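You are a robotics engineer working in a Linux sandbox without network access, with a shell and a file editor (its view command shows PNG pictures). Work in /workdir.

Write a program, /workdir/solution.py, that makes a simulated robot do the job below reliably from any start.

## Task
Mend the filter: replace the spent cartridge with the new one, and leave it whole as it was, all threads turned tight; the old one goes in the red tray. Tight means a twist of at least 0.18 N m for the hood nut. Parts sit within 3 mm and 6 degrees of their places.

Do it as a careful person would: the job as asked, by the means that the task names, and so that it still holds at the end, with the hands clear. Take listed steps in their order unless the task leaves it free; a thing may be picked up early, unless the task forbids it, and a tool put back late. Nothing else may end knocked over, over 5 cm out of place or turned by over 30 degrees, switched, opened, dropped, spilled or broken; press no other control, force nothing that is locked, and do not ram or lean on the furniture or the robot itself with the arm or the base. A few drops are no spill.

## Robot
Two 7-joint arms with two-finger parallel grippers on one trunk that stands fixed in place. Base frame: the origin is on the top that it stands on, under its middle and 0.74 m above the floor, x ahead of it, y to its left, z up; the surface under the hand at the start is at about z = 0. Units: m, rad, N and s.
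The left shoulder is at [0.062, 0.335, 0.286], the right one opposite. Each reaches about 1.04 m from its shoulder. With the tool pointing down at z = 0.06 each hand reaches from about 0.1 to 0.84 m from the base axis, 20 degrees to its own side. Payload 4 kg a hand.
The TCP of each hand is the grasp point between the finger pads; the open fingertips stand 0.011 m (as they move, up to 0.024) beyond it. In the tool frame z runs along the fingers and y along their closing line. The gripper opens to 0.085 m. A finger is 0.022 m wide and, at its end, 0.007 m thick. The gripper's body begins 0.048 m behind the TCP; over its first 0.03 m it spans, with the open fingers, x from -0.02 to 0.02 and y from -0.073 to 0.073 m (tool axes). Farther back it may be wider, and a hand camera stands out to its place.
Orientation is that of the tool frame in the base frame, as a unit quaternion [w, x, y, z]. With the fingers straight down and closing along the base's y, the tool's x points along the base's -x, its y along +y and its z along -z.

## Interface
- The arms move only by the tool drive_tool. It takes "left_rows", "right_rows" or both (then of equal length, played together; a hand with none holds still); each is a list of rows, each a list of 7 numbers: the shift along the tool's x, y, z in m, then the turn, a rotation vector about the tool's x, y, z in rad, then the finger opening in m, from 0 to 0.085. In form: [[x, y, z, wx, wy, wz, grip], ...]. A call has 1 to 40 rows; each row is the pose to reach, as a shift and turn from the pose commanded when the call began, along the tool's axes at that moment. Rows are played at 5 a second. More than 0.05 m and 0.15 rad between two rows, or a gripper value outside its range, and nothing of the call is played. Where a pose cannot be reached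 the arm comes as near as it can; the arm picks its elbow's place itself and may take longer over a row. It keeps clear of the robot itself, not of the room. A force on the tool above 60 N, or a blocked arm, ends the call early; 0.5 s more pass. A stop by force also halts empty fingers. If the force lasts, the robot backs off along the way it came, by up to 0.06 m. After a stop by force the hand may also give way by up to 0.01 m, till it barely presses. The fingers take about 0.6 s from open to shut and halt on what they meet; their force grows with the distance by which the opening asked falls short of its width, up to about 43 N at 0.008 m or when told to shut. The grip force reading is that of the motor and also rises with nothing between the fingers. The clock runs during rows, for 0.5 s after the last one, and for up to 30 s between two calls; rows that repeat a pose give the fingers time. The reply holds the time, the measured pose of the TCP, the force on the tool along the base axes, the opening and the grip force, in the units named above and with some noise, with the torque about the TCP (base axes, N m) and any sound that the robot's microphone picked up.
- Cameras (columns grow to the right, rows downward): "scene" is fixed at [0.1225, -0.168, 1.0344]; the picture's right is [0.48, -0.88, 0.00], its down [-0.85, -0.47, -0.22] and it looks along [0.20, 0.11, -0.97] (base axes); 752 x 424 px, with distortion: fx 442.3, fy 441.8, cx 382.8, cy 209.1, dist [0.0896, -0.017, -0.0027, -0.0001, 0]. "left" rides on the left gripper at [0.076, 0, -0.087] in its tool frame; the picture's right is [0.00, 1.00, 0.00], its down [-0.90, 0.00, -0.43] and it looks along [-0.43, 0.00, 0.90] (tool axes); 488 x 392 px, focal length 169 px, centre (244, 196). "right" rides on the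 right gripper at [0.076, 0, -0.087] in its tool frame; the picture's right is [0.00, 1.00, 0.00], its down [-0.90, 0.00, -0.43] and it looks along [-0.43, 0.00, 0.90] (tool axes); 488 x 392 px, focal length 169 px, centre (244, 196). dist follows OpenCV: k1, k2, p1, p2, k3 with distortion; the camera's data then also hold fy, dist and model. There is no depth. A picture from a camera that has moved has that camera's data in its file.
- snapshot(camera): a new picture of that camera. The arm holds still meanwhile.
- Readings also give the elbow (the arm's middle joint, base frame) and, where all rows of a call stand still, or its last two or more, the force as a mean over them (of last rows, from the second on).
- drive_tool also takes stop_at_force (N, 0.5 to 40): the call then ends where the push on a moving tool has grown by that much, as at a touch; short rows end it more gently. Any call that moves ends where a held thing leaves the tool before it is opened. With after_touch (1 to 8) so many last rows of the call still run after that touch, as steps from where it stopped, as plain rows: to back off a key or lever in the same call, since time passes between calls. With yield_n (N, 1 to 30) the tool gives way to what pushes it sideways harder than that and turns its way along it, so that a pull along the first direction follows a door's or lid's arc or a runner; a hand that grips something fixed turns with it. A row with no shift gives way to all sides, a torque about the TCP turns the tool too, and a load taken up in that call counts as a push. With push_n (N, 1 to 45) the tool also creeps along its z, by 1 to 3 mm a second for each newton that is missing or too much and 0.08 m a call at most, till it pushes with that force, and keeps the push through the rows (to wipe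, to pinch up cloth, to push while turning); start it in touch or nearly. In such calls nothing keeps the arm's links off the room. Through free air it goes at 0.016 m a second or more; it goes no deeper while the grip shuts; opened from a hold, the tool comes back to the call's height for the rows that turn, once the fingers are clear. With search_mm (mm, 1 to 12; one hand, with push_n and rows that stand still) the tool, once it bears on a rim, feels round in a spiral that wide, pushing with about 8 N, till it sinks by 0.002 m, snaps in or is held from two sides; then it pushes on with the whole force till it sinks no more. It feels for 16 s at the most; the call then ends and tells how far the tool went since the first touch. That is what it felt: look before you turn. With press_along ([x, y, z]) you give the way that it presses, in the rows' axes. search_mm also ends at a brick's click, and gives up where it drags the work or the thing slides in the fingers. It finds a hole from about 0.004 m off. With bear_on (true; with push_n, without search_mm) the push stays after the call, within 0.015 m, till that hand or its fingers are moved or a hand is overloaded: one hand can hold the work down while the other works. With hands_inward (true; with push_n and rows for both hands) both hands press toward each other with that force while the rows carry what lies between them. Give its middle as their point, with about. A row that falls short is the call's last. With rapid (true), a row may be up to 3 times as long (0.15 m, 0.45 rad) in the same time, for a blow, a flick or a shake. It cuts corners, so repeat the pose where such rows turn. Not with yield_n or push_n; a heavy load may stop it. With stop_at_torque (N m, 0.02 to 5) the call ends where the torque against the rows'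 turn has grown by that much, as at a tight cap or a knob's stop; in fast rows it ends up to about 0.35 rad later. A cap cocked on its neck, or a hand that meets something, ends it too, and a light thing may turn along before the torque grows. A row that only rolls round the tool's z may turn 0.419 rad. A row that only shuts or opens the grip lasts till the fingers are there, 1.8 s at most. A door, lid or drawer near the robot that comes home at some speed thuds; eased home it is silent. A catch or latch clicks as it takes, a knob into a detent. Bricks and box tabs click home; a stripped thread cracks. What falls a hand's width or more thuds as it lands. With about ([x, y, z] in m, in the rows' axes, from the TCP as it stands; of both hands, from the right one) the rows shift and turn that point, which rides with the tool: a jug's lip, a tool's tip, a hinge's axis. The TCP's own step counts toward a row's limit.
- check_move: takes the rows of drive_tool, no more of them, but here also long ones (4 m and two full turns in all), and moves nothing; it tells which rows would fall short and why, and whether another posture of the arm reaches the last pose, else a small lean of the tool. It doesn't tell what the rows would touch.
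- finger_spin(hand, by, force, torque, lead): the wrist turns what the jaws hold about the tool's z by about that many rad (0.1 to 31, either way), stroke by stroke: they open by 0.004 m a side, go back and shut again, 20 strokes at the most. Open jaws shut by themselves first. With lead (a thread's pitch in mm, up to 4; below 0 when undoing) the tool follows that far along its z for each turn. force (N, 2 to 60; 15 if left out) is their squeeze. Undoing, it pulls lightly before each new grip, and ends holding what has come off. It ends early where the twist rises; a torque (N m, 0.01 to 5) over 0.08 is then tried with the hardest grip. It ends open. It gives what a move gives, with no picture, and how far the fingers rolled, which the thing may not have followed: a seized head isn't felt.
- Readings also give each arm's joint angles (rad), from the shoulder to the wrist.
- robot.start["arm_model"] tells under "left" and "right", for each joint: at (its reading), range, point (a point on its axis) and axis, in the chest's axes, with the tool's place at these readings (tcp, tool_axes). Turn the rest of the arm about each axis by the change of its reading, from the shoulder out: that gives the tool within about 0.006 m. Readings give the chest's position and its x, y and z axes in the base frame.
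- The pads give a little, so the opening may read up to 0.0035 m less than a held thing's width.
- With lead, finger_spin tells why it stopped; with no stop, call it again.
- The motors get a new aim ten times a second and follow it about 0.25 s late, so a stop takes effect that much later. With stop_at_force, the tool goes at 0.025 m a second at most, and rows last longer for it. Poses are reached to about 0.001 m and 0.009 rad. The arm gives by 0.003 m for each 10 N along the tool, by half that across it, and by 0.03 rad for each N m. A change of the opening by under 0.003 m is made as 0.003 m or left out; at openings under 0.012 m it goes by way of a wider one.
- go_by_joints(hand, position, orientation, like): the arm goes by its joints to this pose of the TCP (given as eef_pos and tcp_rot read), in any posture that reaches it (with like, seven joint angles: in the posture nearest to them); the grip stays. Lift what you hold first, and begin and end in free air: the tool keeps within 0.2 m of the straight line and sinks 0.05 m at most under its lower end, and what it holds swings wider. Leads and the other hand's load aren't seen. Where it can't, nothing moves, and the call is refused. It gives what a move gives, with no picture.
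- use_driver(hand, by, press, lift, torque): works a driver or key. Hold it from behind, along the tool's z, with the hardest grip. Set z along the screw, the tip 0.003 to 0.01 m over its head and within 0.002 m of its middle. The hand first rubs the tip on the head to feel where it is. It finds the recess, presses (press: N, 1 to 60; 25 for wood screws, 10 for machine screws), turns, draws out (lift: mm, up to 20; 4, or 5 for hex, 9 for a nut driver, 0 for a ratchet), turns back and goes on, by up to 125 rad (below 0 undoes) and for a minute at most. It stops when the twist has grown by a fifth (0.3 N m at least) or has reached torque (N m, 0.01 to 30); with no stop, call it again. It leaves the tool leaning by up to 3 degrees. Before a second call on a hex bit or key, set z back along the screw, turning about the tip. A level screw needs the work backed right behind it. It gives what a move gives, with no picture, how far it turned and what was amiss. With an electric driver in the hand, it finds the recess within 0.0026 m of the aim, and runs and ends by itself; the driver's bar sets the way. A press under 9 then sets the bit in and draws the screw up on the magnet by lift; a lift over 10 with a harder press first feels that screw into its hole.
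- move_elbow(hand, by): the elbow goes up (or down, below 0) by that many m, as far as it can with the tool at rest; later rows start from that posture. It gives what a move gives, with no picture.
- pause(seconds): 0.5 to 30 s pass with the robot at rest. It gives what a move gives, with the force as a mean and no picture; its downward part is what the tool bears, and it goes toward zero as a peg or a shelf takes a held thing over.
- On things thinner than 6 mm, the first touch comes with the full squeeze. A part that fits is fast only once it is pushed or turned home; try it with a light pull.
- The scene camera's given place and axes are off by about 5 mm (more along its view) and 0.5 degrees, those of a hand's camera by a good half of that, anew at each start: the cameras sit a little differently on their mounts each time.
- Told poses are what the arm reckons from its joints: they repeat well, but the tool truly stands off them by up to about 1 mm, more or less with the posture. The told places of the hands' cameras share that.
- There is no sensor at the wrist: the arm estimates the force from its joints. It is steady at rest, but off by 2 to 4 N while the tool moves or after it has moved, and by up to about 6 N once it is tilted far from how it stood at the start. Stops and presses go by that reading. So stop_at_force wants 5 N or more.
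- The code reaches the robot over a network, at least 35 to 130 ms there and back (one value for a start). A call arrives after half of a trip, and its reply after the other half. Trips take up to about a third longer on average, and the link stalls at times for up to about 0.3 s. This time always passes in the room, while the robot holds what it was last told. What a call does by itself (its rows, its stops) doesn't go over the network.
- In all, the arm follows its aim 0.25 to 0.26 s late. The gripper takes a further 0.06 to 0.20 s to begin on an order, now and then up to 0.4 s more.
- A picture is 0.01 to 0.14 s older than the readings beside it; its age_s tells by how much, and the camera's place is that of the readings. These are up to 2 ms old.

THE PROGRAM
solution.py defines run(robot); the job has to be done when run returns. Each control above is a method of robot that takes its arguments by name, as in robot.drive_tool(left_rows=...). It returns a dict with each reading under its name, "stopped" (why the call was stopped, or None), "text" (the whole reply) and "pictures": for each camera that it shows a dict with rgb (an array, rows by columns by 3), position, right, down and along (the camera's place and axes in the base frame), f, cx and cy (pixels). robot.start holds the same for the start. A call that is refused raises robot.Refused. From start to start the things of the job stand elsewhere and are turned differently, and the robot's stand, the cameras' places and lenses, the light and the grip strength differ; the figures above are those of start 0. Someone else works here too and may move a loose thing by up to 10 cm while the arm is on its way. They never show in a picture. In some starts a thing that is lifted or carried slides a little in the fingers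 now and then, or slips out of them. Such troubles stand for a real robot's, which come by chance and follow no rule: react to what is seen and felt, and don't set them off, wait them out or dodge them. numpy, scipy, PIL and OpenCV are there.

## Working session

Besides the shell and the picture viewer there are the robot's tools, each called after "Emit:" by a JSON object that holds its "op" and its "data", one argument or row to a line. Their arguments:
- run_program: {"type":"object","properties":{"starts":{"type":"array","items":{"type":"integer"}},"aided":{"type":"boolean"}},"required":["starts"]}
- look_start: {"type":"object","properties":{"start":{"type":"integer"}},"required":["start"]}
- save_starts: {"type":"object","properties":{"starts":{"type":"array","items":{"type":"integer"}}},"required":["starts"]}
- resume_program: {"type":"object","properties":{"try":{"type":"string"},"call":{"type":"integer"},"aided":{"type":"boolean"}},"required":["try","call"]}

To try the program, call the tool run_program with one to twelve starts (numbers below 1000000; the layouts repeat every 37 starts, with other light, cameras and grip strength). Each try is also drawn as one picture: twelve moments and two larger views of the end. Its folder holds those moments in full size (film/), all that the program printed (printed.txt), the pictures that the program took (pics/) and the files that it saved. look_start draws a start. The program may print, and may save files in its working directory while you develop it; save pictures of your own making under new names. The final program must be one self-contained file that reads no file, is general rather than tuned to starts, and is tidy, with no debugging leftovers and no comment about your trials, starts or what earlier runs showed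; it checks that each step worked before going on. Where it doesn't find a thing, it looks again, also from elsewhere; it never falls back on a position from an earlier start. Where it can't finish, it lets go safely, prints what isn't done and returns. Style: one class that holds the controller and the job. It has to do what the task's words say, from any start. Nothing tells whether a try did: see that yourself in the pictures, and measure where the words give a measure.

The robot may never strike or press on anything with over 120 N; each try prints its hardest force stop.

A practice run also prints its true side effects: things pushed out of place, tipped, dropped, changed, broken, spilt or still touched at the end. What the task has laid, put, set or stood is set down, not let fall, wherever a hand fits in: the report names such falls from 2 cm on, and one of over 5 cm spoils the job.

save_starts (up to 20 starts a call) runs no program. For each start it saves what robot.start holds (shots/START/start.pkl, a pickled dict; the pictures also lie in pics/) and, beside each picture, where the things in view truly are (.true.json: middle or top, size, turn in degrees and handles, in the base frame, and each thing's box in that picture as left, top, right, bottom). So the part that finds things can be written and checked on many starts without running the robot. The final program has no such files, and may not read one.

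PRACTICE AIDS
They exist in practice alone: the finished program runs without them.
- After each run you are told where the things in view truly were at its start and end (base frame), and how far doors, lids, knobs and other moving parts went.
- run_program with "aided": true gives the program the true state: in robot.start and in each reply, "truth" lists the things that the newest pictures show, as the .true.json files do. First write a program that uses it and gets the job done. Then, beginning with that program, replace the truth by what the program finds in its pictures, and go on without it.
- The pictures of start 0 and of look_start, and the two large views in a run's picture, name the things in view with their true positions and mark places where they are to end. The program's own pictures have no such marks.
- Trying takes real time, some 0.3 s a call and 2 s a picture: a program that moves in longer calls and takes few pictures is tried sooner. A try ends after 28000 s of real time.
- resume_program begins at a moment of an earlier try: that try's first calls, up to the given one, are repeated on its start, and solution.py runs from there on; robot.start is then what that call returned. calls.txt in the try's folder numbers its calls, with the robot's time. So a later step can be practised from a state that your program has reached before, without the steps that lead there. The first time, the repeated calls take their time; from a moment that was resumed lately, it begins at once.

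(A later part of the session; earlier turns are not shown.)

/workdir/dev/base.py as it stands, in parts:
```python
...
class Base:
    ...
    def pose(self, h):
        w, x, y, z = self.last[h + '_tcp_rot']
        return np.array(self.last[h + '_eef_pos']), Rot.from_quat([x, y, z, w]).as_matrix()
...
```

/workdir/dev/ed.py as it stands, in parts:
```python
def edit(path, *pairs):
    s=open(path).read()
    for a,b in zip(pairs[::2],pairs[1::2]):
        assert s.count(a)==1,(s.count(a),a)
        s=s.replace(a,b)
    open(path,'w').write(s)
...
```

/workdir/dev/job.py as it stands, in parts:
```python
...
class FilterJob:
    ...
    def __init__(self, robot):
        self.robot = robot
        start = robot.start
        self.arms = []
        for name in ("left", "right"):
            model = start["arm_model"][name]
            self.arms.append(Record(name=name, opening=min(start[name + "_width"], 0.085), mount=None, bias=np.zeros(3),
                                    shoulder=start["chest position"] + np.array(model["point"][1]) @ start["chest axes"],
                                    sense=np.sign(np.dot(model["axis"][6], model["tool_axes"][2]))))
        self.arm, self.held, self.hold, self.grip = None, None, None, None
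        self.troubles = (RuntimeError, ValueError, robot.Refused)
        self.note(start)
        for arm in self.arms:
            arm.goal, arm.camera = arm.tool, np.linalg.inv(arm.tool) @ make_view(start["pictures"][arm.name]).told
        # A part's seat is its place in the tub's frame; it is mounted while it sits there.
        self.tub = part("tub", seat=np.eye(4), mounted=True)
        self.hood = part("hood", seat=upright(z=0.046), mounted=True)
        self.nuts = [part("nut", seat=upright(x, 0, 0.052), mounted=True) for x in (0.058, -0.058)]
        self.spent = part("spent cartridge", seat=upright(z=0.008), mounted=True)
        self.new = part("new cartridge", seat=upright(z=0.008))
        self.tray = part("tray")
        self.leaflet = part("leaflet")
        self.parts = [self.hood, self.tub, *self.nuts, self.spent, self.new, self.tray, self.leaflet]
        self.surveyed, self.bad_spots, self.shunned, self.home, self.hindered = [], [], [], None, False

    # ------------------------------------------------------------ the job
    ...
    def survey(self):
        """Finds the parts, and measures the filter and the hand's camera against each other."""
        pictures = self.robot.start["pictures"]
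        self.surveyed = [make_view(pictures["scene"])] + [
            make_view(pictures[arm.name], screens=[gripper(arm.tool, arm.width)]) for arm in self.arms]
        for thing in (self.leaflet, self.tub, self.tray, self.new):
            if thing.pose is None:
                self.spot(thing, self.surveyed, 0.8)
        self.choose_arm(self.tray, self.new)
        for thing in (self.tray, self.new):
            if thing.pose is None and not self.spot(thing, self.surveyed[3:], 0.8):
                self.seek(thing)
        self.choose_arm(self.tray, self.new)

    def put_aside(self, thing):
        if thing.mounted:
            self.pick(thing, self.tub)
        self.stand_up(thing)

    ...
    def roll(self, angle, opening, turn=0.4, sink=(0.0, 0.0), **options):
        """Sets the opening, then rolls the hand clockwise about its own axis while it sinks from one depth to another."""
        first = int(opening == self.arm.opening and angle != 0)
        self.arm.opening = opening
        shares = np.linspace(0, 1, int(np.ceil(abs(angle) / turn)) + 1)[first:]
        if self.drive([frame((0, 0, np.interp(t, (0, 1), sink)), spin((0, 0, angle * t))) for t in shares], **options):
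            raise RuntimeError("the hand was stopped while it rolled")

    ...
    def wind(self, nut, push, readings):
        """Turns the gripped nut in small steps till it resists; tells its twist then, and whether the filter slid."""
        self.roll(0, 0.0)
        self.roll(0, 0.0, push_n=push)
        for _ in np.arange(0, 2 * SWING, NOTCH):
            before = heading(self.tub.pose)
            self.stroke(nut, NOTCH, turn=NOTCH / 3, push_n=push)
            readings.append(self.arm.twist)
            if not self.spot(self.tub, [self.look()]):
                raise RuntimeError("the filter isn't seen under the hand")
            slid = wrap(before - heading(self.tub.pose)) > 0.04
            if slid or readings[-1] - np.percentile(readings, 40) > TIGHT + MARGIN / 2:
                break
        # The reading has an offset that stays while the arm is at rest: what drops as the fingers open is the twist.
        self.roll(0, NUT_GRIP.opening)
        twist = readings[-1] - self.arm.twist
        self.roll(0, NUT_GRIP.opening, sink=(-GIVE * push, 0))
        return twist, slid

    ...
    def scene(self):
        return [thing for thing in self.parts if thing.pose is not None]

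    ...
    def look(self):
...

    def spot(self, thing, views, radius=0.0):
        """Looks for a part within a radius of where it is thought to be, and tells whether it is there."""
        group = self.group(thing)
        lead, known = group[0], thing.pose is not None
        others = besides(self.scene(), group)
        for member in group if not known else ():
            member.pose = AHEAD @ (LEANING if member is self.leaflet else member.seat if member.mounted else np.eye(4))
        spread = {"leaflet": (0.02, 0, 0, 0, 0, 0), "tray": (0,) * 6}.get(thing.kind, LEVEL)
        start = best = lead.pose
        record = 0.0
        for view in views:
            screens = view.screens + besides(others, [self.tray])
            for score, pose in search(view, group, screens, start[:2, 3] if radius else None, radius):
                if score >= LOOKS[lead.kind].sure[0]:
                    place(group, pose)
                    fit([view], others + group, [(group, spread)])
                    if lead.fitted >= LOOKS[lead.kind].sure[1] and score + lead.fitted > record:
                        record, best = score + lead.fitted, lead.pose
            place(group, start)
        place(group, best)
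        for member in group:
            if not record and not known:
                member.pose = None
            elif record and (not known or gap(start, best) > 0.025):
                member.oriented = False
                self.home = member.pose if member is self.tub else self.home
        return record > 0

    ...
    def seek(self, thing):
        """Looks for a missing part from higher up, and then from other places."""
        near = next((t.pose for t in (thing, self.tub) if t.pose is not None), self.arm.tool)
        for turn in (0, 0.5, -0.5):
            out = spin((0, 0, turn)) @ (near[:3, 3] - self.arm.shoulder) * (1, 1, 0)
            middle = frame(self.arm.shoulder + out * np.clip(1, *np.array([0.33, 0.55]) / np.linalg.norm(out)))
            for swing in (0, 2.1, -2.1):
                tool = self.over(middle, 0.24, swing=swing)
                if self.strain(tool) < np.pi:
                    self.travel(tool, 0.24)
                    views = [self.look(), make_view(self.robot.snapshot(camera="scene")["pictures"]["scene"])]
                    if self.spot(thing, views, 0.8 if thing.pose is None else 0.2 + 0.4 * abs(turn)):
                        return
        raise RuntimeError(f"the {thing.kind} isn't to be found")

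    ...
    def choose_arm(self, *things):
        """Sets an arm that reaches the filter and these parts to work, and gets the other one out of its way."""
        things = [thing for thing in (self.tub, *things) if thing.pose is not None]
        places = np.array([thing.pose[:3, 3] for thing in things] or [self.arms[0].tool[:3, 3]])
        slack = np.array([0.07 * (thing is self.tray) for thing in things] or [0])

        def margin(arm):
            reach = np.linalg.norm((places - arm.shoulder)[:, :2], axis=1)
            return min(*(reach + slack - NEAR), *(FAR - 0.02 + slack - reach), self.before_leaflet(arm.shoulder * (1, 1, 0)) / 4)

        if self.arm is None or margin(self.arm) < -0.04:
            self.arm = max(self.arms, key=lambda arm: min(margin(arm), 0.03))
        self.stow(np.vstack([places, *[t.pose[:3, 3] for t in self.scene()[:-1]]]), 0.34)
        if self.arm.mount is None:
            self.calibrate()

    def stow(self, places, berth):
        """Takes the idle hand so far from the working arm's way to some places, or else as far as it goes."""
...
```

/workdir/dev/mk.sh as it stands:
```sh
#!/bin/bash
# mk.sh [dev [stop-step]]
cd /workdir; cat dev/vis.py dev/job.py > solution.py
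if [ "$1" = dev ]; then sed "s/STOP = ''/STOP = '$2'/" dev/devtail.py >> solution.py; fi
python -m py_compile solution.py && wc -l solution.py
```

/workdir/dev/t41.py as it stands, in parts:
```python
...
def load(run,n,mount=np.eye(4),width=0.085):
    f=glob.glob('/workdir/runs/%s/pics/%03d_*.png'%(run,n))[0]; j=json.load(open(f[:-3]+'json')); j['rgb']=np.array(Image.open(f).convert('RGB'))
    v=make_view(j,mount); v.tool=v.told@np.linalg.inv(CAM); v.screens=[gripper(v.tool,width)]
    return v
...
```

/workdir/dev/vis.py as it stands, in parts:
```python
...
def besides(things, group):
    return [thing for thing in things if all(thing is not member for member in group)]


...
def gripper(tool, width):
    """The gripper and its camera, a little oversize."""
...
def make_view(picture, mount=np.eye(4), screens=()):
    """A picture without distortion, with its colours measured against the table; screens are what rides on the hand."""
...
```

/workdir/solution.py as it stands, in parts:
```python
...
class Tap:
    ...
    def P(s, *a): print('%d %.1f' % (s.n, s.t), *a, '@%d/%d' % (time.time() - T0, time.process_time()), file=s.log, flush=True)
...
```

```bash
cd /workdir && cp dev/job.py dev/job_v9.py && cat dev/ed.py && python - <<'E'
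import sys; sys.path.insert(0,'dev')
from ed import edit
edit('dev/job.py',
'''        self.surveyed, self.bad_spots, self.shunned, self.home, self.hindered = [], [], [], None, False
''','''        self.bad_spots, self.shunned, self.home, self.hindered = [], [], None, False
        self.surveyed = [make_view(start["pictures"]["scene"])] + [
            make_view(start["pictures"][arm.name], screens=[gripper(arm.tool, arm.width)]) for arm in self.arms]
''',
'''        pictures = self.robot.start["pictures"]
        self.surveyed = [make_view(pictures["scene"])] + [
            make_view(pictures[arm.name], screens=[gripper(arm.tool, arm.width)]) for arm in self.arms]
        for thing in (self.leaflet, self.tub, self.tray, self.new):
            if thing.pose is None:
                self.spot(thing, self.surveyed, 0.8)
        self.choose_arm(self.tray, self.new)
        for thing in (self.tray, self.new):
            if thing.pose is None and not self.spot(thing, self.surveyed[3:], 0.8):
                self.seek(thing)
        self.choose_arm(self.tray, self.new)
''','''        for thing in (self.leaflet, self.tub, self.tray, self.new):
            if thing.pose is None:
                self.spot(thing, self.surveyed, 0.8)
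        if self.leaflet.pose is None:
            self.spot(self.leaflet, [self.overview(), *self.surveyed], 0.8)
        self.choose_arm(self.tray, self.new)
        if self.leaflet.pose is None:
            self.spot(self.leaflet, [self.overview(), *self.surveyed[3:]], 0.8)
        for thing in (self.tray, self.new):
            if thing.pose is None and not self.spot(thing, self.surveyed[3:], 0.8):
                self.seek(thing)
        self.choose_arm(self.tray, self.new)
''',
'''    def spot(self, thing, views, radius=0.0):''','''    def overview(self):
        return make_view(self.robot.snapshot(camera="scene")["pictures"]["scene"])

    def spot(self, thing, views, radius=0.0):''',
'''                    views = [self.look(), make_view(self.robot.snapshot(camera="scene")["pictures"]["scene"])]
                    if self.spot(thing, views, 0.8 if thing.pose is None else 0.2 + 0.4 * abs(turn)):''',
'''                    if self.spot(thing, [self.look(), self.overview()], 0.8 if thing.pose is None else 0.2 + 0.4 * abs(turn)):''',
'''        self.stow(np.vstack([places, *[t.pose[:3, 3] for t in self.scene()[:-1]]]), 0.34)''',
'''        self.stow(np.vstack([places, *[t.pose[:3, 3] for t in besides(self.scene(), [self.leaflet])]]), 0.34)''',
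'''        self.roll(0, 0.0, push_n=push)
        for _ in''','''        self.roll(0, 0.0, push_n=push)
        hidden = 0
        for _ in''',
'''            if not self.spot(self.tub, [self.look()]):
                raise RuntimeError("the filter isn't seen under the hand")''',
'''            hidden = 0 if self.spot(self.tub, [self.look()]) else hidden + 1
            if hidden > 2:  # the fingers hide the filter only while the camera looks along it
                raise RuntimeError("the filter isn't seen under the hand")''')
E
cat dev/devtail.py | head -90; dev/mk.sh; python dev/undef.py
```

```text
def edit(path, *pairs):
    s=open(path).read()
    for a,b in zip(pairs[::2],pairs[1::2]):
        assert s.count(a)==1,(s.count(a),a)
        s=s.replace(a,b)
    open(path,'w').write(s)
def between(path,a,b,new):
    s=open(path).read(); assert s.count(a)==1,(s.count(a),a); i=s.index(a); j=s.index(b,i+1)
    open(path,'w').write(s[:i]+new+s[j:])


# ---- development only
import pickle, time, os, traceback
T0 = time.time()
class Tap:
    def __init__(s, robot):
        s.r = robot; s.start = robot.start; s.Refused = robot.Refused; s.n = 0; s.truth = robot.start.get('truth'); s.t = 0
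        s.f = open('trace.pkl', 'wb'); pickle.dump(('start', {}, robot.start), s.f); s.log = open('log.txt', 'w')
    def __getattr__(s, name):
        def call(**kw):
            s.n += 1
            try: r = getattr(s.r, name)(**kw)
            except s.Refused as e:
                s.P('REFUSED', name, e); pickle.dump((name, kw, str(e)), s.f); raise
            pickle.dump((name, kw, r), s.f); s.f.flush()
            s.t = r.get('time', s.t)
            if name == 'snapshot': s.truth = r.get('truth')
            if name == 'drive_tool':
                h = 'left' if 'left_rows' in kw else 'right'; rows = kw[h + '_rows']
                extra = [l for l in r['text'].split('\n') if not l.startswith(('left', 'right', 'chest', 'time')) or 'out of reach' in l]
                s.P('   .', h[0], len(rows), np.round(rows[-1], 4).tolist(), {k: v for k, v in kw.items() if 'rows' not in k} or '', '->', r[h + '_eef_pos'],
                    'w', r[h + '_width'], 'g', r[h + '_grasp_force'], 'F', r[h + '_ft_force'], 'T', r[h + '_wrist_torque'][2], 'j7', r[h + '_joint angles'][6], *extra)
            return r
        return call
    def P(s, *a): print('%d %.1f' % (s.n, s.t), *a, '@%d/%d' % (time.time() - T0, time.process_time()), file=s.log, flush=True)
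NM = {'tub': 'filter tub', 'hood': 'fan hood', 'nut': 'hood nut', 'tray': 'red tray', 'leaflet': 'fume filter leaflet'}
MID = {'tub': (0, 0, .033), 'hood': (0, 0, .02), 'nut': (0, 0, .0205), 'new cartridge': (0, .002, .028), 'spent cartridge': (0, .002, .028), 'tray': (0, 0, .004), 'leaflet': (0, .15, 0)}
class Dev(FilterJob):
    def err(s, t):
        if t.pose is None: return t.kind + ' None'
        c = apply(t.pose, MID[t.kind]); out = '%s %s %.1f tilt%.1f f%.2f' % (t.kind[:5], np.round(c * 1e3, 1).tolist(), np.degrees(heading(t.pose)), np.degrees(np.arccos(np.clip(t.pose[2, 2], -1, 1))), getattr(t, 'fitted', 0))
        T = s.robot.truth or []; T = T['things'] if isinstance(T, dict) else T
        T = [x for x in T if x['name'] == NM.get(t.kind, t.kind)]
        if T:
            x = min(T, key=lambda x: np.linalg.norm(c - x.get('centre', x.get('top'))))
            out += ' ERR %s yaw %s tilt %s' % (np.round((c - x.get('centre', x.get('top'))) * 1e3, 1).tolist(), x['yaw'], x.get('tilt'))
        return out
    def spot(s, thing, views, radius=0.0):
        r = super().spot(thing, views, radius)
        s.robot.P('  spot', radius, r, np.round(SCORES[-len(views):], 2), s.err(s.tub if thing.mounted else thing)); return r
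    def gauge(s, view, thing=None, *a):
        try: super().gauge(view, thing, *a)
        finally: s.robot.P('  gauge', s.err(s.tub if thing.mounted else thing) if thing else '', ('| ' + s.err(s.hood)) if thing is s.tub and s.hood.mounted and s.held else '')
    def gauge_hold(s, view):
        r = super().gauge_hold(view); s.robot.P('  hold', s.err(s.held)); return r
    def set_down(s, ground):
        t = s.laying(ground)
        if s.held.fallen: s.robot.P('  LAY', np.round(ground[:2, 3], 3), 'slant %.0f' % np.degrees(slant(t)), np.round([*s.posture(t), s.swing(t)], 2), 'strain %.1f crowd %.1f' % (s.strain(t), s.crowding(t, s.grip, s.held)))
        super().set_down(ground)
    def bear_down(s, tool):
        r = super().bear_down(tool); s.robot.P('  bear', r, s.held.kind, np.round((s.arm.tool - tool)[:3, 3] * 1e3, 1)); return r
    def seated(s, thing):
        r = super().seated(thing); s.robot.P('  seat', r, s.err(thing)); return r
    def make_out(s, thing, views, *a):
        pickle.dump((s.robot.n, thing.kind, views, [(t.kind, t.pose) for t in besides(s.scene(), [thing])], a, s.robot.truth), open('mo%d.pkl' % s.robot.n, 'wb'))
        r = super().make_out(thing, views, *a); s.robot.P('  LOCATE', '%.2f' % r, len(views), np.round(FS, 2), s.err(thing)); return r
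    def squeeze(s, thing, opening):
        if thing.fallen: s.robot.P('  GRIP', thing.kind, s.grip.lean, 'slant %.0f' % np.degrees(slant(s.arm.tool)), np.round([*s.posture(s.arm.tool), s.swing()], 2), 'cost %.1f' % s.awkwardness(thing, thing.pose, s.grip))
        super().squeeze(thing, opening)
    def comes_free(s):
        global fit
        plain, rec, kind = fit, [], s.held.kind
        def fit(*a):
            plain(*a); rec.append(round((2 * s.group(s.tub)[0].fitted + s.tub.fitted) / 3, 2))
        try: r = super().comes_free()
        finally: fit = plain
        s.robot.P('  FREE', kind, r, *rec); return r
    def read_front(s, thing, views):
        super().read_front(thing, views); s.robot.P('  FRONT', thing.oriented, s.err(thing))
    def calibrate(s):
        super().calibrate(); m = s.arm.mount
        s.robot.P('  mount', s.arm.name, np.round(m[:3, 3] * 1e3, 1), np.round(Rotation.from_matrix(m[:3, :3]).as_rotvec() * 1e3, 1), np.round(s.arm.camera[:3, 3] * 1e3, 1), s.err(s.tub), s.tub.oriented)
    def insist(s, name, step, *things):
        s.robot.P('STEP', name)
        def traced(*a):
            try: step(*a)
            except Exception as e:
                s.robot.P('TROUBLE', e, [f.name for f in traceback.extract_tb(e.__traceback__)][1:]); raise
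        r = super().insist(name, traced, *things)
        if os.environ.get('STOP', STOP) == name: raise SystemExit
        return r
SCORES = []; _search = search; STOP = ''
def search(*a):
    r = _search(*a); SCORES.append(max([x[0] for x in r] or [0])); return r
FS = []; _sf = search_fallen
def search_fallen(*a):
    r = _sf(*a); FS[:] = [x[0] for x in r]; return r
def run(robot):
    try: Dev(Tap(robot)).run()
1549 solution.py
undefined set()
undefined attr set()
unused {'run'} {'__init__'}
long []
```

```bash
cd /workdir && dev/mk.sh dev "find the parts" && cat > dev/exp_leaf.py <<'E'
class Exp(Dev):
    tries = 0
    def spot(s, thing, views, radius=0.0):
        if thing is s.leaflet:
            s.tries += 1
            natural = abs(s.robot.start['pictures']['scene']['f'] - F1) < 1e-6 or abs(s.robot.start['pictures']['scene']['f'] - F2) < 1e-6
            if not natural and s.tries <= 2: s.robot.P('  forced miss'); return False
        return super().spot(thing, views, radius)
def run(robot):
    try: Exp(Tap(robot)).run()
    except SystemExit: pass
E
cat dev/exp_leaf.py >> solution.py; python - >> solution.py <<'E'
import pickle
print('F1, F2 = %r, %r' % tuple(pickle.load(open('/workdir/shots/%d/start.pkl'%s,'rb'))['pictures']['scene']['f'] for s in (1144,787932)))
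E
tail -3 solution.py
```

```text
1640 solution.py
    try: Exp(Tap(robot)).run()
    except SystemExit: pass
F1, F2 = 500.0, 504.6
```

Emit:
{"op": "run_program", "data": {
  "starts": [1144,787932,1146,1163,1103,1119,1110,1127,1017,1100],
  "aided": true
}}

```text
start 1144: the program ran to its end; ended at 51 s after 12 calls; force stops 0; side effects: none; picture: runs/042_start1144/film.png
truly, at the start (base frame, m): filter tub middle [0.392, -0.095, 0.033], turned -33.0 degrees; new cartridge middle [0.281, -0.272, 0.028], turned -170.0 degrees; fan hood middle [0.391, -0.095, 0.066], turned -33.0 degrees; hood nut middle [0.343, -0.063, 0.072], turned -33.0 degrees; hood nut middle [0.44, -0.126, 0.072], turned -33.0 degrees; red tray top [0.377, 0.18, 0.004], turned -86.0 degrees; fume filter leaflet middle [0.606, 0.016, 0.133], turned -91.0 degrees; scrap tray middle [0.377, 0.18, 0.013], turned -86.0 degrees; extruder cover middle [0.39, -0.395, 0.007], turned -84.0 degrees; extruder body middle [0.38, -0.495, 0.011], turned -98.0 degrees; tension lever middle [0.27, -0.429, 0.007], turned -80.0 degrees; pivot bush middle [0.28, -0.52, 0.008], turned -90.0 degrees; extruder leaflet middle [0.609, -0.63, 0.133], turned -90.0 degrees
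truly, at the end (base frame, m): filter tub middle [0.392, -0.095, 0.033], turned -33.0 degrees; new cartridge middle [0.281, -0.272, 0.028], turned -170.0 degrees; fan hood middle [0.391, -0.095, 0.066], turned -33.0 degrees; hood nut middle [0.343, -0.063, 0.072], turned -33.0 degrees; hood nut middle [0.44, -0.126, 0.072], turned -33.0 degrees; fume filter leaflet middle [0.606, 0.016, 0.133], turned -91.0 degrees; scrap tray middle [0.377, 0.18, 0.013], turned -86.0 degrees; pivot bush middle [0.28, -0.52, 0.008], turned -90.0 degrees; extruder cover middle [0.39, -0.395, 0.007], turned -84.0 degrees; idler bearing middle [0.28, -0.74, 0.004], turned -90.0 degrees; tension lever middle [0.27, -0.429, 0.007], turned -80.0 degrees; extruder body middle [0.38, -0.495, 0.011], turned -98.0 degrees; feed knob middle [0.355, -0.73, 0.007], turned 90.0 degrees; drive gear middle [0.28, -0.8, 0.007], turned 90.0 degrees; hex screwdriver middle [0.393, -0.881, 0.076], turned -90.0 degrees

start 787932: the program ran to its end; ended at 48 s after 12 calls; force stops 0; side effects: none; picture: runs/042_start787932/film.png
truly, at the start (base frame, m): filter tub middle [0.41, -0.122, 0.033], turned -123.0 degrees; new cartridge middle [0.256, 0.034, 0.028], turned 50.0 degrees; fan hood middle [0.41, -0.122, 0.066], turned -123.0 degrees; hood nut middle [0.442, -0.074, 0.072], turned -123.0 degrees; hood nut middle [0.379, -0.171, 0.072], turned -123.0 degrees; red tray top [0.413, 0.154, 0.004], turned 86.0 degrees; fume filter leaflet middle [0.617, 0.047, 0.133], turned -92.0 degrees; scrap tray middle [0.413, 0.154, 0.013], turned 86.0 degrees; extruder cover middle [0.39, -0.395, 0.007], turned -84.0 degrees; extruder body middle [0.38, -0.495, 0.011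], turned -98.0 degrees; tension lever middle [0.27, -0.429, 0.007], turned -80.0 degrees; pivot bush middle [0.28, -0.52, 0.008], turned -90.0 degrees; extruder leaflet middle [0.609, -0.63, 0.133], turned -90.0 degrees
truly, at the end (base frame, m): filter tub middle [0.41, -0.122, 0.033], turned -123.0 degrees; new cartridge middle [0.256, 0.034, 0.028], turned 50.0 degrees; fan hood middle [0.41, -0.122, 0.066], turned -123.0 degrees; hood nut middle [0.442, -0.074, 0.072], turned -123.0 degrees; hood nut middle [0.379, -0.171, 0.072], turned -123.0 degrees; red tray top [0.413, 0.154, 0.004], turned 86.0 degrees; fume filter leaflet middle [0.617, 0.047, 0.133], turned -92.0 degrees; scrap tray middle [0.413, 0.154, 0.013], turned 86.0 degrees; extruder cover middle [0.39, -0.395, 0.007], turned -84.0 degrees; pivot bush middle [0.28, -0.52, 0.008], turned -90.0 degrees; tension lever middle [0.27, -0.429, 0.007], turned -80.0 degrees; extruder body middle [0.38, -0.495, 0.011], turned -98.0 degrees; feed knob middle [0.355, -0.73, 0.007], turned 90.0 degrees; idler bearing middle [0.28, -0.74, 0.004], turned -90.0 degrees; extruder leaflet middle [0.609, -0.63, 0.133], turned -90.0 degrees

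start 1146: the program ran to its end; ended at 27 s after 11 calls; force stops 0; side effects: none; picture: runs/042_start1146/film.png
truly, at the start (base frame, m): filter tub middle [0.275, -0.021, 0.033], turned -100.0 degrees; new cartridge middle [0.175, -0.183, 0.028], turned 50.0 degrees; fan hood middle [0.275, -0.021, 0.066], turned -100.0 degrees; hood nut middle [0.285, 0.036, 0.072], turned -100.0 degrees; hood nut middle [0.264, -0.078, 0.072], turned -100.0 degrees; red tray top [0.239, 0.172, 0.004], turned -57.0 degrees; fume filter leaflet middle [0.498, 0.158, 0.133], turned -95.0 degrees; extruder cover middle [0.34, -0.345, 0.007], turned -84.0 degrees; extruder body middle [0.33, -0.445, 0.011], turned -98.0 degrees; extruder leaflet middle [0.559, -0.58, 0.133], turned -90.0 degrees; scrap tray middle [0.239, 0.172, 0.013], turned -57.0 degrees; tension lever middle [0.22, -0.379, 0.007], turned -80.0 degrees; pivot bush middle [0.23, -0.47, 0.008], turned -90.0 degrees
truly, at the end (base frame, m): filter tub middle [0.275, -0.021, 0.033], turned -100.0 degrees; new cartridge middle [0.175, -0.183, 0.028], turned 50.0 degrees; fan hood middle [0.275, -0.021, 0.066], turned -100.0 degrees; hood nut middle [0.285, 0.036, 0.072], turned -100.0 degrees; hood nut middle [0.264, -0.078, 0.072], turned -100.0 degrees; red tray top [0.239, 0.172, 0.004], turned -57.0 degrees; scrap tray middle [0.239, 0.172, 0.013], turned -57.0 degrees; fume filter leaflet middle [0.498, 0.158, 0.133], turned -95.0 degrees; extruder cover middle [0.34, -0.345, 0.007], turned -84.0 degrees; extruder body middle [0.33, -0.445, 0.011], turned -98.0 degrees; extruder leaflet middle [0.559, -0.58, 0.133], turned -90.0 degrees; tension lever middle [0.22, -0.379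, 0.007], turned -80.0 degrees; pivot bush middle [0.23, -0.47, 0.008], turned -90.0 degrees

start 1163: the program ran to its end; ended at 42 s after 13 calls; force stops 0; side effects: none; picture: runs/042_start1163/film.png
truly, at the start (base frame, m): filter tub middle [0.251, -0.055, 0.033], turned -41.0 degrees; new cartridge middle [0.177, -0.183, 0.028], turned -4.0 degrees; fan hood middle [0.251, -0.055, 0.066], turned -41.0 degrees; hood nut middle [0.208, -0.017, 0.072], turned -41.0 degrees; hood nut middle [0.295, -0.093, 0.072], turned -41.0 degrees; red tray top [0.376, 0.116, 0.004], turned -96.0 degrees; fume filter leaflet middle [0.583, 0.106, 0.133], turned -95.0 degrees; scrap tray middle [0.376, 0.116, 0.013], turned -96.0 degrees; extruder cover middle [0.39, -0.395, 0.007], turned -84.0 degrees; extruder body middle [0.38, -0.495, 0.011], turned -98.0 degrees; tension lever middle [0.27, -0.429, 0.007], turned -80.0 degrees; pivot bush middle [0.28, -0.52, 0.008], turned -90.0 degrees; extruder leaflet middle [0.609, -0.63, 0.133], turned -90.0 degrees
truly, at the end (base frame, m): filter tub middle [0.251, -0.055, 0.033], turned -41.0 degrees; new cartridge middle [0.177, -0.183, 0.028], turned -4.0 degrees; fan hood middle [0.251, -0.055, 0.066], turned -41.0 degrees; hood nut middle [0.208, -0.017, 0.072], turned -41.0 degrees; hood nut middle [0.295, -0.093, 0.072], turned -41.0 degrees; red tray top [0.376, 0.116, 0.004], turned -96.0 degrees; scrap tray middle [0.376, 0.116, 0.013], turned -96.0 degrees; fume filter leaflet middle [0.583, 0.106, 0.133], turned -95.0 degrees; tension lever middle [0.27, -0.429, 0.007], turned -80.0 degrees; extruder body middle [0.38, -0.495, 0.011], turned -98.0 degrees; extruder cover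 middle [0.39, -0.395, 0.007], turned -84.0 degrees; feed knob middle [0.355, -0.73, 0.007], turned 90.0 degrees; idler bearing middle [0.28, -0.74, 0.004], turned -90.0 degrees; extruder leaflet middle [0.609, -0.63, 0.133], turned -90.0 degrees

start 1103: the program ran to its end; ended at 28 s after 13 calls; force stops 0; side effects: none; picture: runs/042_start1103/film.png
truly, at the start (base frame, m): filter tub middle [0.64, 0.449, 0.033], turned -114.0 degrees; new cartridge middle [0.603, 0.291, 0.028], turned -98.0 degrees; fan hood middle [0.64, 0.449, 0.066], turned -114.0 degrees; hood nut middle [0.664, 0.502, 0.072], turned -114.0 degrees; hood nut middle [0.617, 0.396, 0.072], turned -114.0 degrees; red tray top [0.786, 0.578, 0.004], turned -118.0 degrees; extruder body middle [0.308, 0.053, 0.011], turned -143.0 degrees; extruder cover middle [0.385, 0.117, 0.007], turned -129.0 degrees; extruder leaflet middle [0.374, -0.204, 0.133], turned -135.0 degrees; tension lever middle [0.277, 0.178, 0.007], turned -125.0 degrees; pivot bush middle [0.219, 0.106, 0.008], turned -135.0 degrees; feed knob middle [0.124, -0.095, 0.007], turned 45.0 degrees; idler bearing middle [0.064, -0.05, 0.004], turned -135.0 degrees
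truly, at the end (base frame, m): filter tub middle [0.64, 0.449, 0.033], turned -114.0 degrees; new cartridge middle [0.603, 0.291, 0.028], turned -98.0 degrees; fan hood middle [0.64, 0.449, 0.066], turned -114.0 degrees; hood nut middle [0.664, 0.502, 0.072], turned -114.0 degrees; hood nut middle [0.617, 0.396, 0.072], turned -114.0 degrees; red tray top [0.786, 0.578, 0.004], turned -118.0 degrees; fume filter leaflet middle [0.853, 0.277, 0.133], turned -138.0 degrees; scrap tray middle [0.786, 0.578, 0.013], turned -118.0 degrees; extruder body middle [0.308, 0.053, 0.011], turned -143.0 degrees; extruder cover middle [0.385, 0.117, 0.007], turned -129.0 degrees; extruder leaflet middle [0.374, -0.204, 0.133], turned -135.0 degrees; tension lever middle [0.277, 0.178, 0.007], turned -125.0 degrees; pivot bush middle [0.219, 0.106, 0.008], turned -135.0 degrees; feed knob middle [0.124, -0.095, 0.007], turned 45.0 degrees; idler bearing middle [0.064, -0.05, 0.004], turned -135.0 degrees

start 1119: the program ran to its end; ended at 26 s after 11 calls; force stops 0; side effects: none; picture: runs/042_start1119/film.png
truly, at the start (base frame, m): filter tub middle [0.55, 0.532, 0.033], turned -163.0 degrees; new cartridge middle [0.526, 0.287, 0.028], turned -44.0 degrees; fan hood middle [0.55, 0.532, 0.066], turned -163.0 degrees; hood nut middle [0.605, 0.549, 0.072], turned -163.0 degrees; hood nut middle [0.494, 0.515, 0.072], turned -163.0 degrees; red tray top [0.745, 0.673, 0.004], turned -125.0 degrees; extruder leaflet middle [0.409, -0.169, 0.133], turned -135.0 degrees; extruder body middle [0.343, 0.088, 0.011], turned -143.0 degrees; extruder cover middle [0.421, 0.152, 0.007], turned -129.0 degrees; pivot bush middle [0.255, 0.141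, 0.008], turned -135.0 degrees; tension lever middle [0.312, 0.213, 0.007], turned -125.0 degrees; feed knob middle [0.159, -0.06, 0.007], turned 45.0 degrees; scrap tray middle [0.745, 0.673, 0.013], turned -125.0 degrees
truly, at the end (base frame, m): filter tub middle [0.55, 0.532, 0.033], turned -163.0 degrees; new cartridge middle [0.526, 0.287, 0.028], turned -44.0 degrees; fan hood middle [0.55, 0.532, 0.066], turned -163.0 degrees; hood nut middle [0.605, 0.549, 0.072], turned -163.0 degrees; hood nut middle [0.494, 0.515, 0.072], turned -163.0 degrees; red tray top [0.745, 0.673, 0.004], turned -125.0 degrees; extruder leaflet middle [0.409, -0.169, 0.133], turned -135.0 degrees; scrap tray middle [0.745, 0.673, 0.013], turned -125.0 degrees; extruder body middle [0.343, 0.088, 0.011], turned -143.0 degrees; extruder cover middle [0.421, 0.152, 0.007], turned -129.0 degrees; pivot bush middle [0.255, 0.141, 0.008], turned -135.0 degrees; fume filter leaflet middle [0.817, 0.255, 0.133], turned -137.0 degrees; tension lever middle [0.312, 0.213, 0.007], turned -125.0 degrees; feed knob middle [0.159, -0.06, 0.007], turned 45.0 degrees

start 1110: the program ran to its end; ended at 41 s after 13 calls; force stops 0; side effects: none; picture: runs/042_start1110/film.png
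truly, at the start (base frame, m): filter tub middle [0.236, -0.107, 0.033], turned -54.0 degrees; new cartridge middle [0.376, -0.126, 0.028], turned 65.0 degrees; fan hood middle [0.236, -0.107, 0.066], turned -54.0 degrees; hood nut middle [0.202, -0.06, 0.072], turned -54.0 degrees; hood nut middle [0.27, -0.154, 0.072], turned -54.0 degrees; red tray top [0.31, 0.127, 0.004], turned -102.0 degrees; scrap tray middle [0.31, 0.127, 0.013], turned -102.0 degrees; fume filter leaflet middle [0.619, -0.176, 0.133], turned -91.0 degrees; extruder cover middle [0.39, -0.495, 0.007], turned -84.0 degrees; tension lever middle [0.27, -0.529, 0.007], turned -80.0 degrees; extruder body middle [0.38, -0.595, 0.011], turned -98.0 degrees; pivot bush middle [0.28, -0.62, 0.008], turned -90.0 degrees
truly, at the end (base frame, m): filter tub middle [0.236, -0.107, 0.033], turned -54.0 degrees; new cartridge middle [0.376, -0.126, 0.028], turned 65.0 degrees; fan hood middle [0.236, -0.107, 0.066], turned -54.0 degrees; hood nut middle [0.202, -0.06, 0.072], turned -54.0 degrees; hood nut middle [0.27, -0.154, 0.072], turned -54.0 degrees; scrap tray middle [0.31, 0.127, 0.013], turned -102.0 degrees; tension lever middle [0.27, -0.529, 0.007], turned -80.0 degrees; extruder cover middle [0.39, -0.495, 0.007], turned -84.0 degrees; extruder body middle [0.38, -0.595, 0.011], turned -98.0 degrees; fume filter leaflet middle [0.619, -0.176, 0.133], turned -91.0 degrees

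start 1127: the program ran to its end; ended at 43 s after 18 calls; force stops 0; side effects: none; picture: runs/042_start1127/film.png
truly, at the start (base frame, m): filter tub middle [0.41, -0.122, 0.033], turned -123.0 degrees; new cartridge middle [0.256, 0.034, 0.028], turned 50.0 degrees; fan hood middle [0.41, -0.122, 0.066], turned -123.0 degrees; hood nut middle [0.442, -0.074, 0.072], turned -123.0 degrees; hood nut middle [0.379, -0.171, 0.072], turned -123.0 degrees; red tray top [0.413, 0.154, 0.004], turned 86.0 degrees; fume filter leaflet middle [0.617, 0.047, 0.133], turned -92.0 degrees; scrap tray middle [0.413, 0.154, 0.013], turned 86.0 degrees; extruder cover middle [0.39, -0.395, 0.007], turned -84.0 degrees; tension lever middle [0.27, -0.429, 0.007], turned -80.0 degrees; extruder body middle [0.38, -0.495, 0.011], turned -98.0 degrees
truly, at the end (base frame, m): filter tub middle [0.41, -0.122, 0.033], turned -123.0 degrees; new cartridge middle [0.256, 0.034, 0.028], turned 50.0 degrees; fan hood middle [0.41, -0.122, 0.066], turned -123.0 degrees; hood nut middle [0.442, -0.074, 0.072], turned -123.0 degrees; hood nut middle [0.379, -0.171, 0.072], turned -123.0 degrees; red tray top [0.413, 0.154, 0.004], turned 86.0 degrees; fume filter leaflet middle [0.617, 0.047, 0.133], turned -92.0 degrees; scrap tray middle [0.413, 0.154, 0.013], turned 86.0 degrees; extruder cover middle [0.39, -0.395, 0.007], turned -84.0 degrees; pivot bush middle [0.28, -0.52, 0.008], turned -90.0 degrees; tension lever middle [0.27, -0.429, 0.007], turned -80.0 degrees; extruder body middle [0.38, -0.495, 0.011], turned -98.0 degrees; feed knob middle [0.355, -0.73, 0.007], turned 90.0 degrees; idler bearing middle [0.28, -0.74, 0.004], turned -90.0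 degrees; extruder leaflet middle [0.609, -0.63, 0.133], turned -90.0 degrees; drive gear middle [0.28, -0.8, 0.007], turned 90.0 degrees
While trying to find the parts: the arm doesn't get to where it should

start 1017: the program ran to its end; ended at 28 s after 11 calls; force stops 0; side effects: none; picture: runs/042_start1017/film.png
truly, at the start (base frame, m): filter tub middle [0.226, -0.017, 0.033], turned -115.0 degrees; new cartridge middle [0.28, -0.198, 0.028], turned -26.0 degrees; fan hood middle [0.226, -0.017, 0.066], turned -115.0 degrees; hood nut middle [0.25, 0.036, 0.072], turned -115.0 degrees; hood nut middle [0.201, -0.069, 0.072], turned -115.0 degrees; red tray top [0.194, 0.241, 0.004], turned -103.0 degrees; fume filter leaflet middle [0.487, 0.037, 0.133], turned -81.0 degrees; scrap tray middle [0.194, 0.241, 0.013], turned -103.0 degrees; extruder cover middle [0.29, -0.395, 0.007], turned -84.0 degrees
truly, at the end (base frame, m): filter tub middle [0.226, -0.017, 0.033], turned -115.0 degrees; new cartridge middle [0.28, -0.198, 0.028], turned -26.0 degrees; fan hood middle [0.226, -0.017, 0.066], turned -115.0 degrees; hood nut middle [0.25, 0.036, 0.072], turned -115.0 degrees; hood nut middle [0.201, -0.069, 0.072], turned -115.0 degrees; red tray top [0.194, 0.241, 0.004], turned -103.0 degrees; fume filter leaflet middle [0.487, 0.037, 0.133], turned -81.0 degrees; scrap tray middle [0.194, 0.241, 0.013], turned -103.0 degrees

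start 1100: the program ran to its end; ended at 41 s after 13 calls; force stops 0; side effects: none; picture: runs/042_start1100/film.png
truly, at the start (base frame, m): filter tub middle [0.248, -0.102, 0.033], turned -89.0 degrees; new cartridge middle [0.348, -0.197, 0.028], turned 93.0 degrees; fan hood middle [0.248, -0.102, 0.066], turned -89.0 degrees; hood nut middle [0.247, -0.044, 0.072], turned -89.0 degrees; hood nut middle [0.249, -0.16, 0.072], turned -89.0 degrees; red tray top [0.349, 0.141, 0.004], turned -57.0 degrees; extruder cover middle [0.39, -0.495, 0.007], turned -84.0 degrees; extruder body middle [0.38, -0.595, 0.011], turned -98.0 degrees; tension lever middle [0.27, -0.529, 0.007], turned -80.0 degrees; pivot bush middle [0.28, -0.62, 0.008], turned -90.0 degrees; scrap tray middle [0.349, 0.141, 0.013], turned -57.0 degrees; fume filter leaflet middle [0.61, -0.167, 0.133], turned -88.0 degrees; extruder leaflet middle [0.609, -0.73, 0.133], turned -90.0 degrees
truly, at the end (base frame, m): filter tub middle [0.248, -0.102, 0.033], turned -89.0 degrees; new cartridge middle [0.348, -0.197, 0.028], turned 93.0 degrees; fan hood middle [0.248, -0.102, 0.066], turned -89.0 degrees; hood nut middle [0.247, -0.044, 0.072], turned -89.0 degrees; hood nut middle [0.249, -0.16, 0.072], turned -89.0 degrees; scrap tray middle [0.349, 0.141, 0.013], turned -57.0 degrees; tension lever middle [0.27, -0.529, 0.007], turned -80.0 degrees; fume filter leaflet middle [0.61, -0.167, 0.133], turned -88.0 degrees; pivot bush middle [0.28, -0.62, 0.008], turned -90.0 degrees; extruder body middle [0.38, -0.595, 0.011], turned -98.0 degrees; extruder cover middle [0.39, -0.495, 0.007], turned -84.0 degrees
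```

```bash
cd /workdir && for d in runs/042_*; do echo $d; grep "leafl\|forced\|TROUBLE\|new c\| r [0-9]" $d/log.txt | cut -c1-170; done
```

```text
runs/042_start1017
0 0.0   forced miss @0/0
0 0.0   spot 0.8 True [0.66 0.69 0.73] new c [277.4, -198.1, 28.0] -26.1 tilt0.0 f0.86 ERR [-2.6, -0.1, 0.0] yaw -26.0 tilt 0 @46/10
1 0.0   forced miss @52/10
2 12.4    . r 9 [0.2498, 0.1364, 0.0, 0.0, 0.0, -0.315, 0.085]  -> [0.1789, -0.0285, 0.3118] w 0.0851 g 0.0 F [0.4, 0.0, 0.2] T -0.12 j7 2.126 @53/10
3 14.2    . r 6 [-0.0002, -0.0001, 0.1717, -0.0005, -0.0007, 0.0001, 0.085]  -> [0.1791, -0.0294, 0.1398] w 0.0851 g 0.1 F [-1.2, -1.6, -1.1] T -0.02 j7 1.775 @54/10
5 18.2    . r 13 [-0.0474, 0.0441, -0.0003, -0.0013, -0.0007, 1.5772, 0.085]  -> [0.2106, 0.0276, 0.1402] w 0.0851 g 0.1 F [0.5, -0.5, -0.5] T 0.12 j7 0.469 @62/11
7 22.1    . r 13 [-0.0463, 0.0478, 0.0001, 0.0002, -0.0013, 1.5738, 0.085]  -> [0.2705, -0.0016, 0.1401] w 0.0851 g 0.1 F [0.1, 0.8, 1.0] T -0.05 j7 -0.688 @70/12
9 26.1    . r 13 [-0.0467, 0.0475, -0.0, -0.0013, -0.0007, 1.5761, 0.085]  -> [0.2401, -0.0614, 0.1403] w 0.0851 g 0.1 F [-0.5, 0.8, 0.9] T -0.02 j7 -2.032 @80/12
11 26.1   spot 0.8 False [0.35 0.24 0.49 0.19 0.46] leaflet None @106/23
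runs/042_start1100
0 0.0   forced miss @0/0
0 0.0   spot 0.8 True [0.63 0.7  0.69] new c [348.0, -201.3, 28.0] 2.9 tilt0.0 f0.71 ERR [-0.0, -4.3, 0.0] yaw 93.0 tilt 0 @17/9
1 0.0   forced miss @24/9
11 25.4   spot 0.8 True [0.49 0.21 0.48 0.36 0.47] leafl [587.5, -158.7, 129.9] -88.2 tilt60.0 f0.08 ERR [-22.5, 8.3, -3.1] yaw -88.0 tilt 0 @107/23
12 39.2    . r 7 [0.0002, 0.0001, -0.1034, 0.0, 0.0, 0.0, 0.085]  -> [0.4402, -0.4457, 0.36] w 0.0852 g 0.0 F [0.0, -0.2, -1.7] T -0.21 j7 -2.567 @114/23
13 41.4    . r 7 [0.1762, -0.0968, -0.0003, 0.002, 0.0006, 0.0166, 0.085]  -> [0.2639, -0.5429, 0.3594] w 0.0852 g 0.2 F [1.3, 0.2, -0.9] T 0.01 j7 -2.552 @116/23
runs/042_start1103
0 0.0   forced miss @0/0
0 0.0   spot 0.8 True [0.5  0.35 0.33] new c [601.2, 326.4, 28.0] -7.1 tilt0.0 f0.48 ERR [-1.8, 35.4, -0.0] yaw -98.0 tilt 0 @15/9
1 0.0   forced miss @22/9
13 25.8   spot 0.8 True [0.69 0.43 0.48 0.26 0.47] leafl [835.6, 317.4, 129.9] -134.1 tilt60.0 f0.02 ERR [-17.4, 40.4, -3.1] yaw -138.0 tilt 0 @126/26
runs/042_start1110
0 0.0   forced miss @0/0
0 0.0   spot 0.8 True [0.72 0.64 0.7 ] new c [373.9, -120.0, 28.0] -25.4 tilt0.0 f0.66 ERR [-2.1, 6.0, 0.0] yaw 65.0 tilt 0 @38/10
1 0.0   forced miss @44/10
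11 25.9   spot 0.8 True [0.55 0.31 0.45 0.23 0.46] leafl [607.3, -173.6, 129.9] -93.7 tilt60.0 f0.05 ERR [-11.7, 2.4, -3.1] yaw -91.0 tilt 0 @116/24
12 38.4    . r 2 [-0.0, 0.0, -0.0103, 0.0, -0.0, 0.0, 0.085]  -> [0.4067, -0.3605, 0.3602] w 0.0852 g 0.0 F [0.4, 0.3, -2.9] T -0.24 j7 2.51 @120/24
13 41.1    . r 11 [0.1023, -0.1312, -0.0001, 0.0014, 0.0017, 1.386, 0.085]  -> [0.3042, -0.4923, 0.3602] w 0.0852 g 0.0 F [1.4, 1.8, -0.1] T -0.11 j7 1.749 @123/24
runs/042_start1119
0 0.0   forced miss @0/0
0 0.0   spot 0.8 True [0.65 0.61 0.29] new c [522.0, 299.9, 28.0] 45.5 tilt0.0 f0.58 ERR [-4.0, 12.9, -0.0] yaw -44.0 tilt 0 @25/9
1 0.0   forced miss @31/9
11 24.3   spot 0.8 True [0.63 0.45 0.39 0.31 0.45] leafl [801.9, 281.2, 129.9] -137.5 tilt60.0 f0.03 ERR [-15.1, 26.2, -3.1] yaw -137.0 tilt 0 @118/25
runs/042_start1127
0 0.0   forced miss @0/0
0 0.0   spot 0.8 True [0.63 0.73 0.76] new c [259.6, 35.9, 28.0] 49.9 tilt0.0 f0.69 ERR [3.6, 1.9, -0.0] yaw 50.0 tilt 0 @20/9
1 0.0   forced miss @27/9
6 14.3 TROUBLE the arm doesn't get to where it should ['survey', 'choose_arm', 'calibrate', 'calibrate', 'hover', 'travel', 'move'] @32/9
7 15.3   spot 0.8 True [0.54 0.47 0.59] leafl [607.3, 55.5, 129.9] -88.9 tilt60.0 f0.48 ERR [-9.7, 8.5, -3.1] yaw -92.0 tilt 0 @74/18
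8 25.3    . r 2 [-0.0003, -0.0002, -0.0061, 0.002, 0.002, 0.006, 0.085]  -> [0.4086, -0.2116, 0.3601] w 0.0851 g 0.0 F [4.2, -1.9, -2.7] T -0.16 j7 2.443 @79/18
9 28.2    . r 12 [0.1282, -0.3105, 0.001, -0.0035, -0.0006, 1.4802, 0.085]  -> [0.2783, -0.5218, 0.3594] w 0.0851 g 0.0 F [2.0, 0.0, 0.4] T 0.0 j7 2.449 @82/18
runs/042_start1144
0 0.0   spot 0.8 False [0.44 0.48 0.47] leaflet None @15/9
0 0.0   spot 0.8 True [0.64 0.29 0.81] new c [286.3, -264.2, 28.0] 9.9 tilt0.0 f0.93 ERR [5.3, 7.8, -0.0] yaw -170.0 tilt 0 @58/18
1 0.0   spot 0.8 True [0.53 0.52 0.54 0.5 ] leafl [589.0, 18.4, 129.9] -89.6 tilt60.0 f0.28 ERR [-17.0, 2.4, -3.1] yaw -91.0 tilt 0 @123/30
2 32.1    . r 6 [-0.0, 0.0002, -0.098, 0.0, 0.0, 0.0, 0.085]  -> [0.4596, -0.2886, 0.3602] w 0.0851 g 0.0 F [-2.1, 0.2, 1.0] T -0.04 j7 2.409 @129/30
3 35.8    . r 15 [0.2726, -0.3029, -0.0007, 0.0019, -0.0015, 1.8874, 0.085]  -> [0.1872, -0.5923, 0.3602] w 0.0851 g 0.1 F [-1.4, 0.5, -0.1] T 0.04 j7 1.656 @131/30
runs/042_start1146
0 0.0   forced miss @0/0
0 0.0   spot 0.8 False [0.39 0.44 0.28] new cartridge None @21/10
1 0.0   forced miss @29/10
11 25.4   spot 0.8 False [0.45 0.48 0.47 0.44 0.38] leaflet None @126/26
11 25.4   spot 0.8 True [0.79 0.85 0.47 0.36] new c [179.8, -182.5, 28.0] -39.9 tilt0.0 f0.99 ERR [4.8, 0.5, -0.0] yaw 50.0 tilt 0 @141/30
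runs/042_start1163
0 0.0   forced miss @0/0
0 0.0   spot 0.8 False [0.43 0.41 0.38] new cartridge None @20/9
1 0.0   forced miss @25/9
11 24.3   spot 0.8 True [0.62 0.25 0.49 0.36 0.17] leafl [582.7, 115.1, 129.9] -91.0 tilt60.0 f0.07 ERR [-0.3, 9.1, -3.1] yaw -95.0 tilt 0 @94/20
11 24.3   spot 0.8 True [0.76 0.85 0.74 0.64] new c [176.5, -182.5, 28.0] -3.5 tilt0.0 f0.73 ERR [-0.5, 0.5, 0.0] yaw -4.0 tilt 0 @109/23
12 38.6    . r 5 [-0.0001, 0.0001, -0.0681, -0.0, 0.002, 0.0, 0.085]  -> [0.4668, -0.2777, 0.3603] w 0.0853 g 0.0 F [0.8, 0.0, -0.9] T 0.02 j7 2.433 @115/23
13 41.6    . r 12 [0.1886, -0.2432, -0.0005, 0.0021, -0.001, 1.4854, 0.085]  -> [0.2779, -0.5214, 0.3605] w 0.0853 g 0.1 F [1.1, -1.4, -0.4] T 0.23 j7 1.88 @117/23
runs/042_start787932
0 0.0   spot 0.8 False [0.43 0.4  0.49] leaflet None @37/9
0 0.0   spot 0.8 True [0.69 0.78 0.28] new c [258.6, 32.1, 28.0] -39.4 tilt0.0 f0.91 ERR [2.6, -1.9, 0.0] yaw 50.0 tilt 0 @79/18
1 0.0   spot 0.8 True [0.57 0.56 0.51 0.49] leafl [602.7, 46.8, 129.9] -91.0 tilt60.0 f0.08 ERR [-14.3, -0.2, -3.1] yaw -92.0 tilt 0 @111/29
2 30.6    . r 6 [-0.0002, -0.0, -0.0888, 0.0, -0.0, -0.0, 0.085]  -> [0.4272, -0.3354, 0.3601] w 0.0851 g 0.1 F [-0.4, -1.9, -0.3] T -0.12 j7 -2.269 @117/29
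3 32.6    . r 7 [0.1499, -0.178, -0.0003, -0.0001, 0.002, -0.0834, 0.085]  -> [0.2778, -0.5135, 0.3598] w 0.0851 g 0.0 F [1.3, -0.6, -0.2] T -0.02 j7 -1.799 @119/29
```

```bash
cd /workdir && dev/mk.sh && python dev/undef.py && cp solution.py dev/solution_043.py && tail -3 solution.py
```

```text
1549 solution.py
undefined set()
undefined attr set()
unused {'run'} {'__init__'}
long []

def run(robot):
    FilterJob(robot).run()
```

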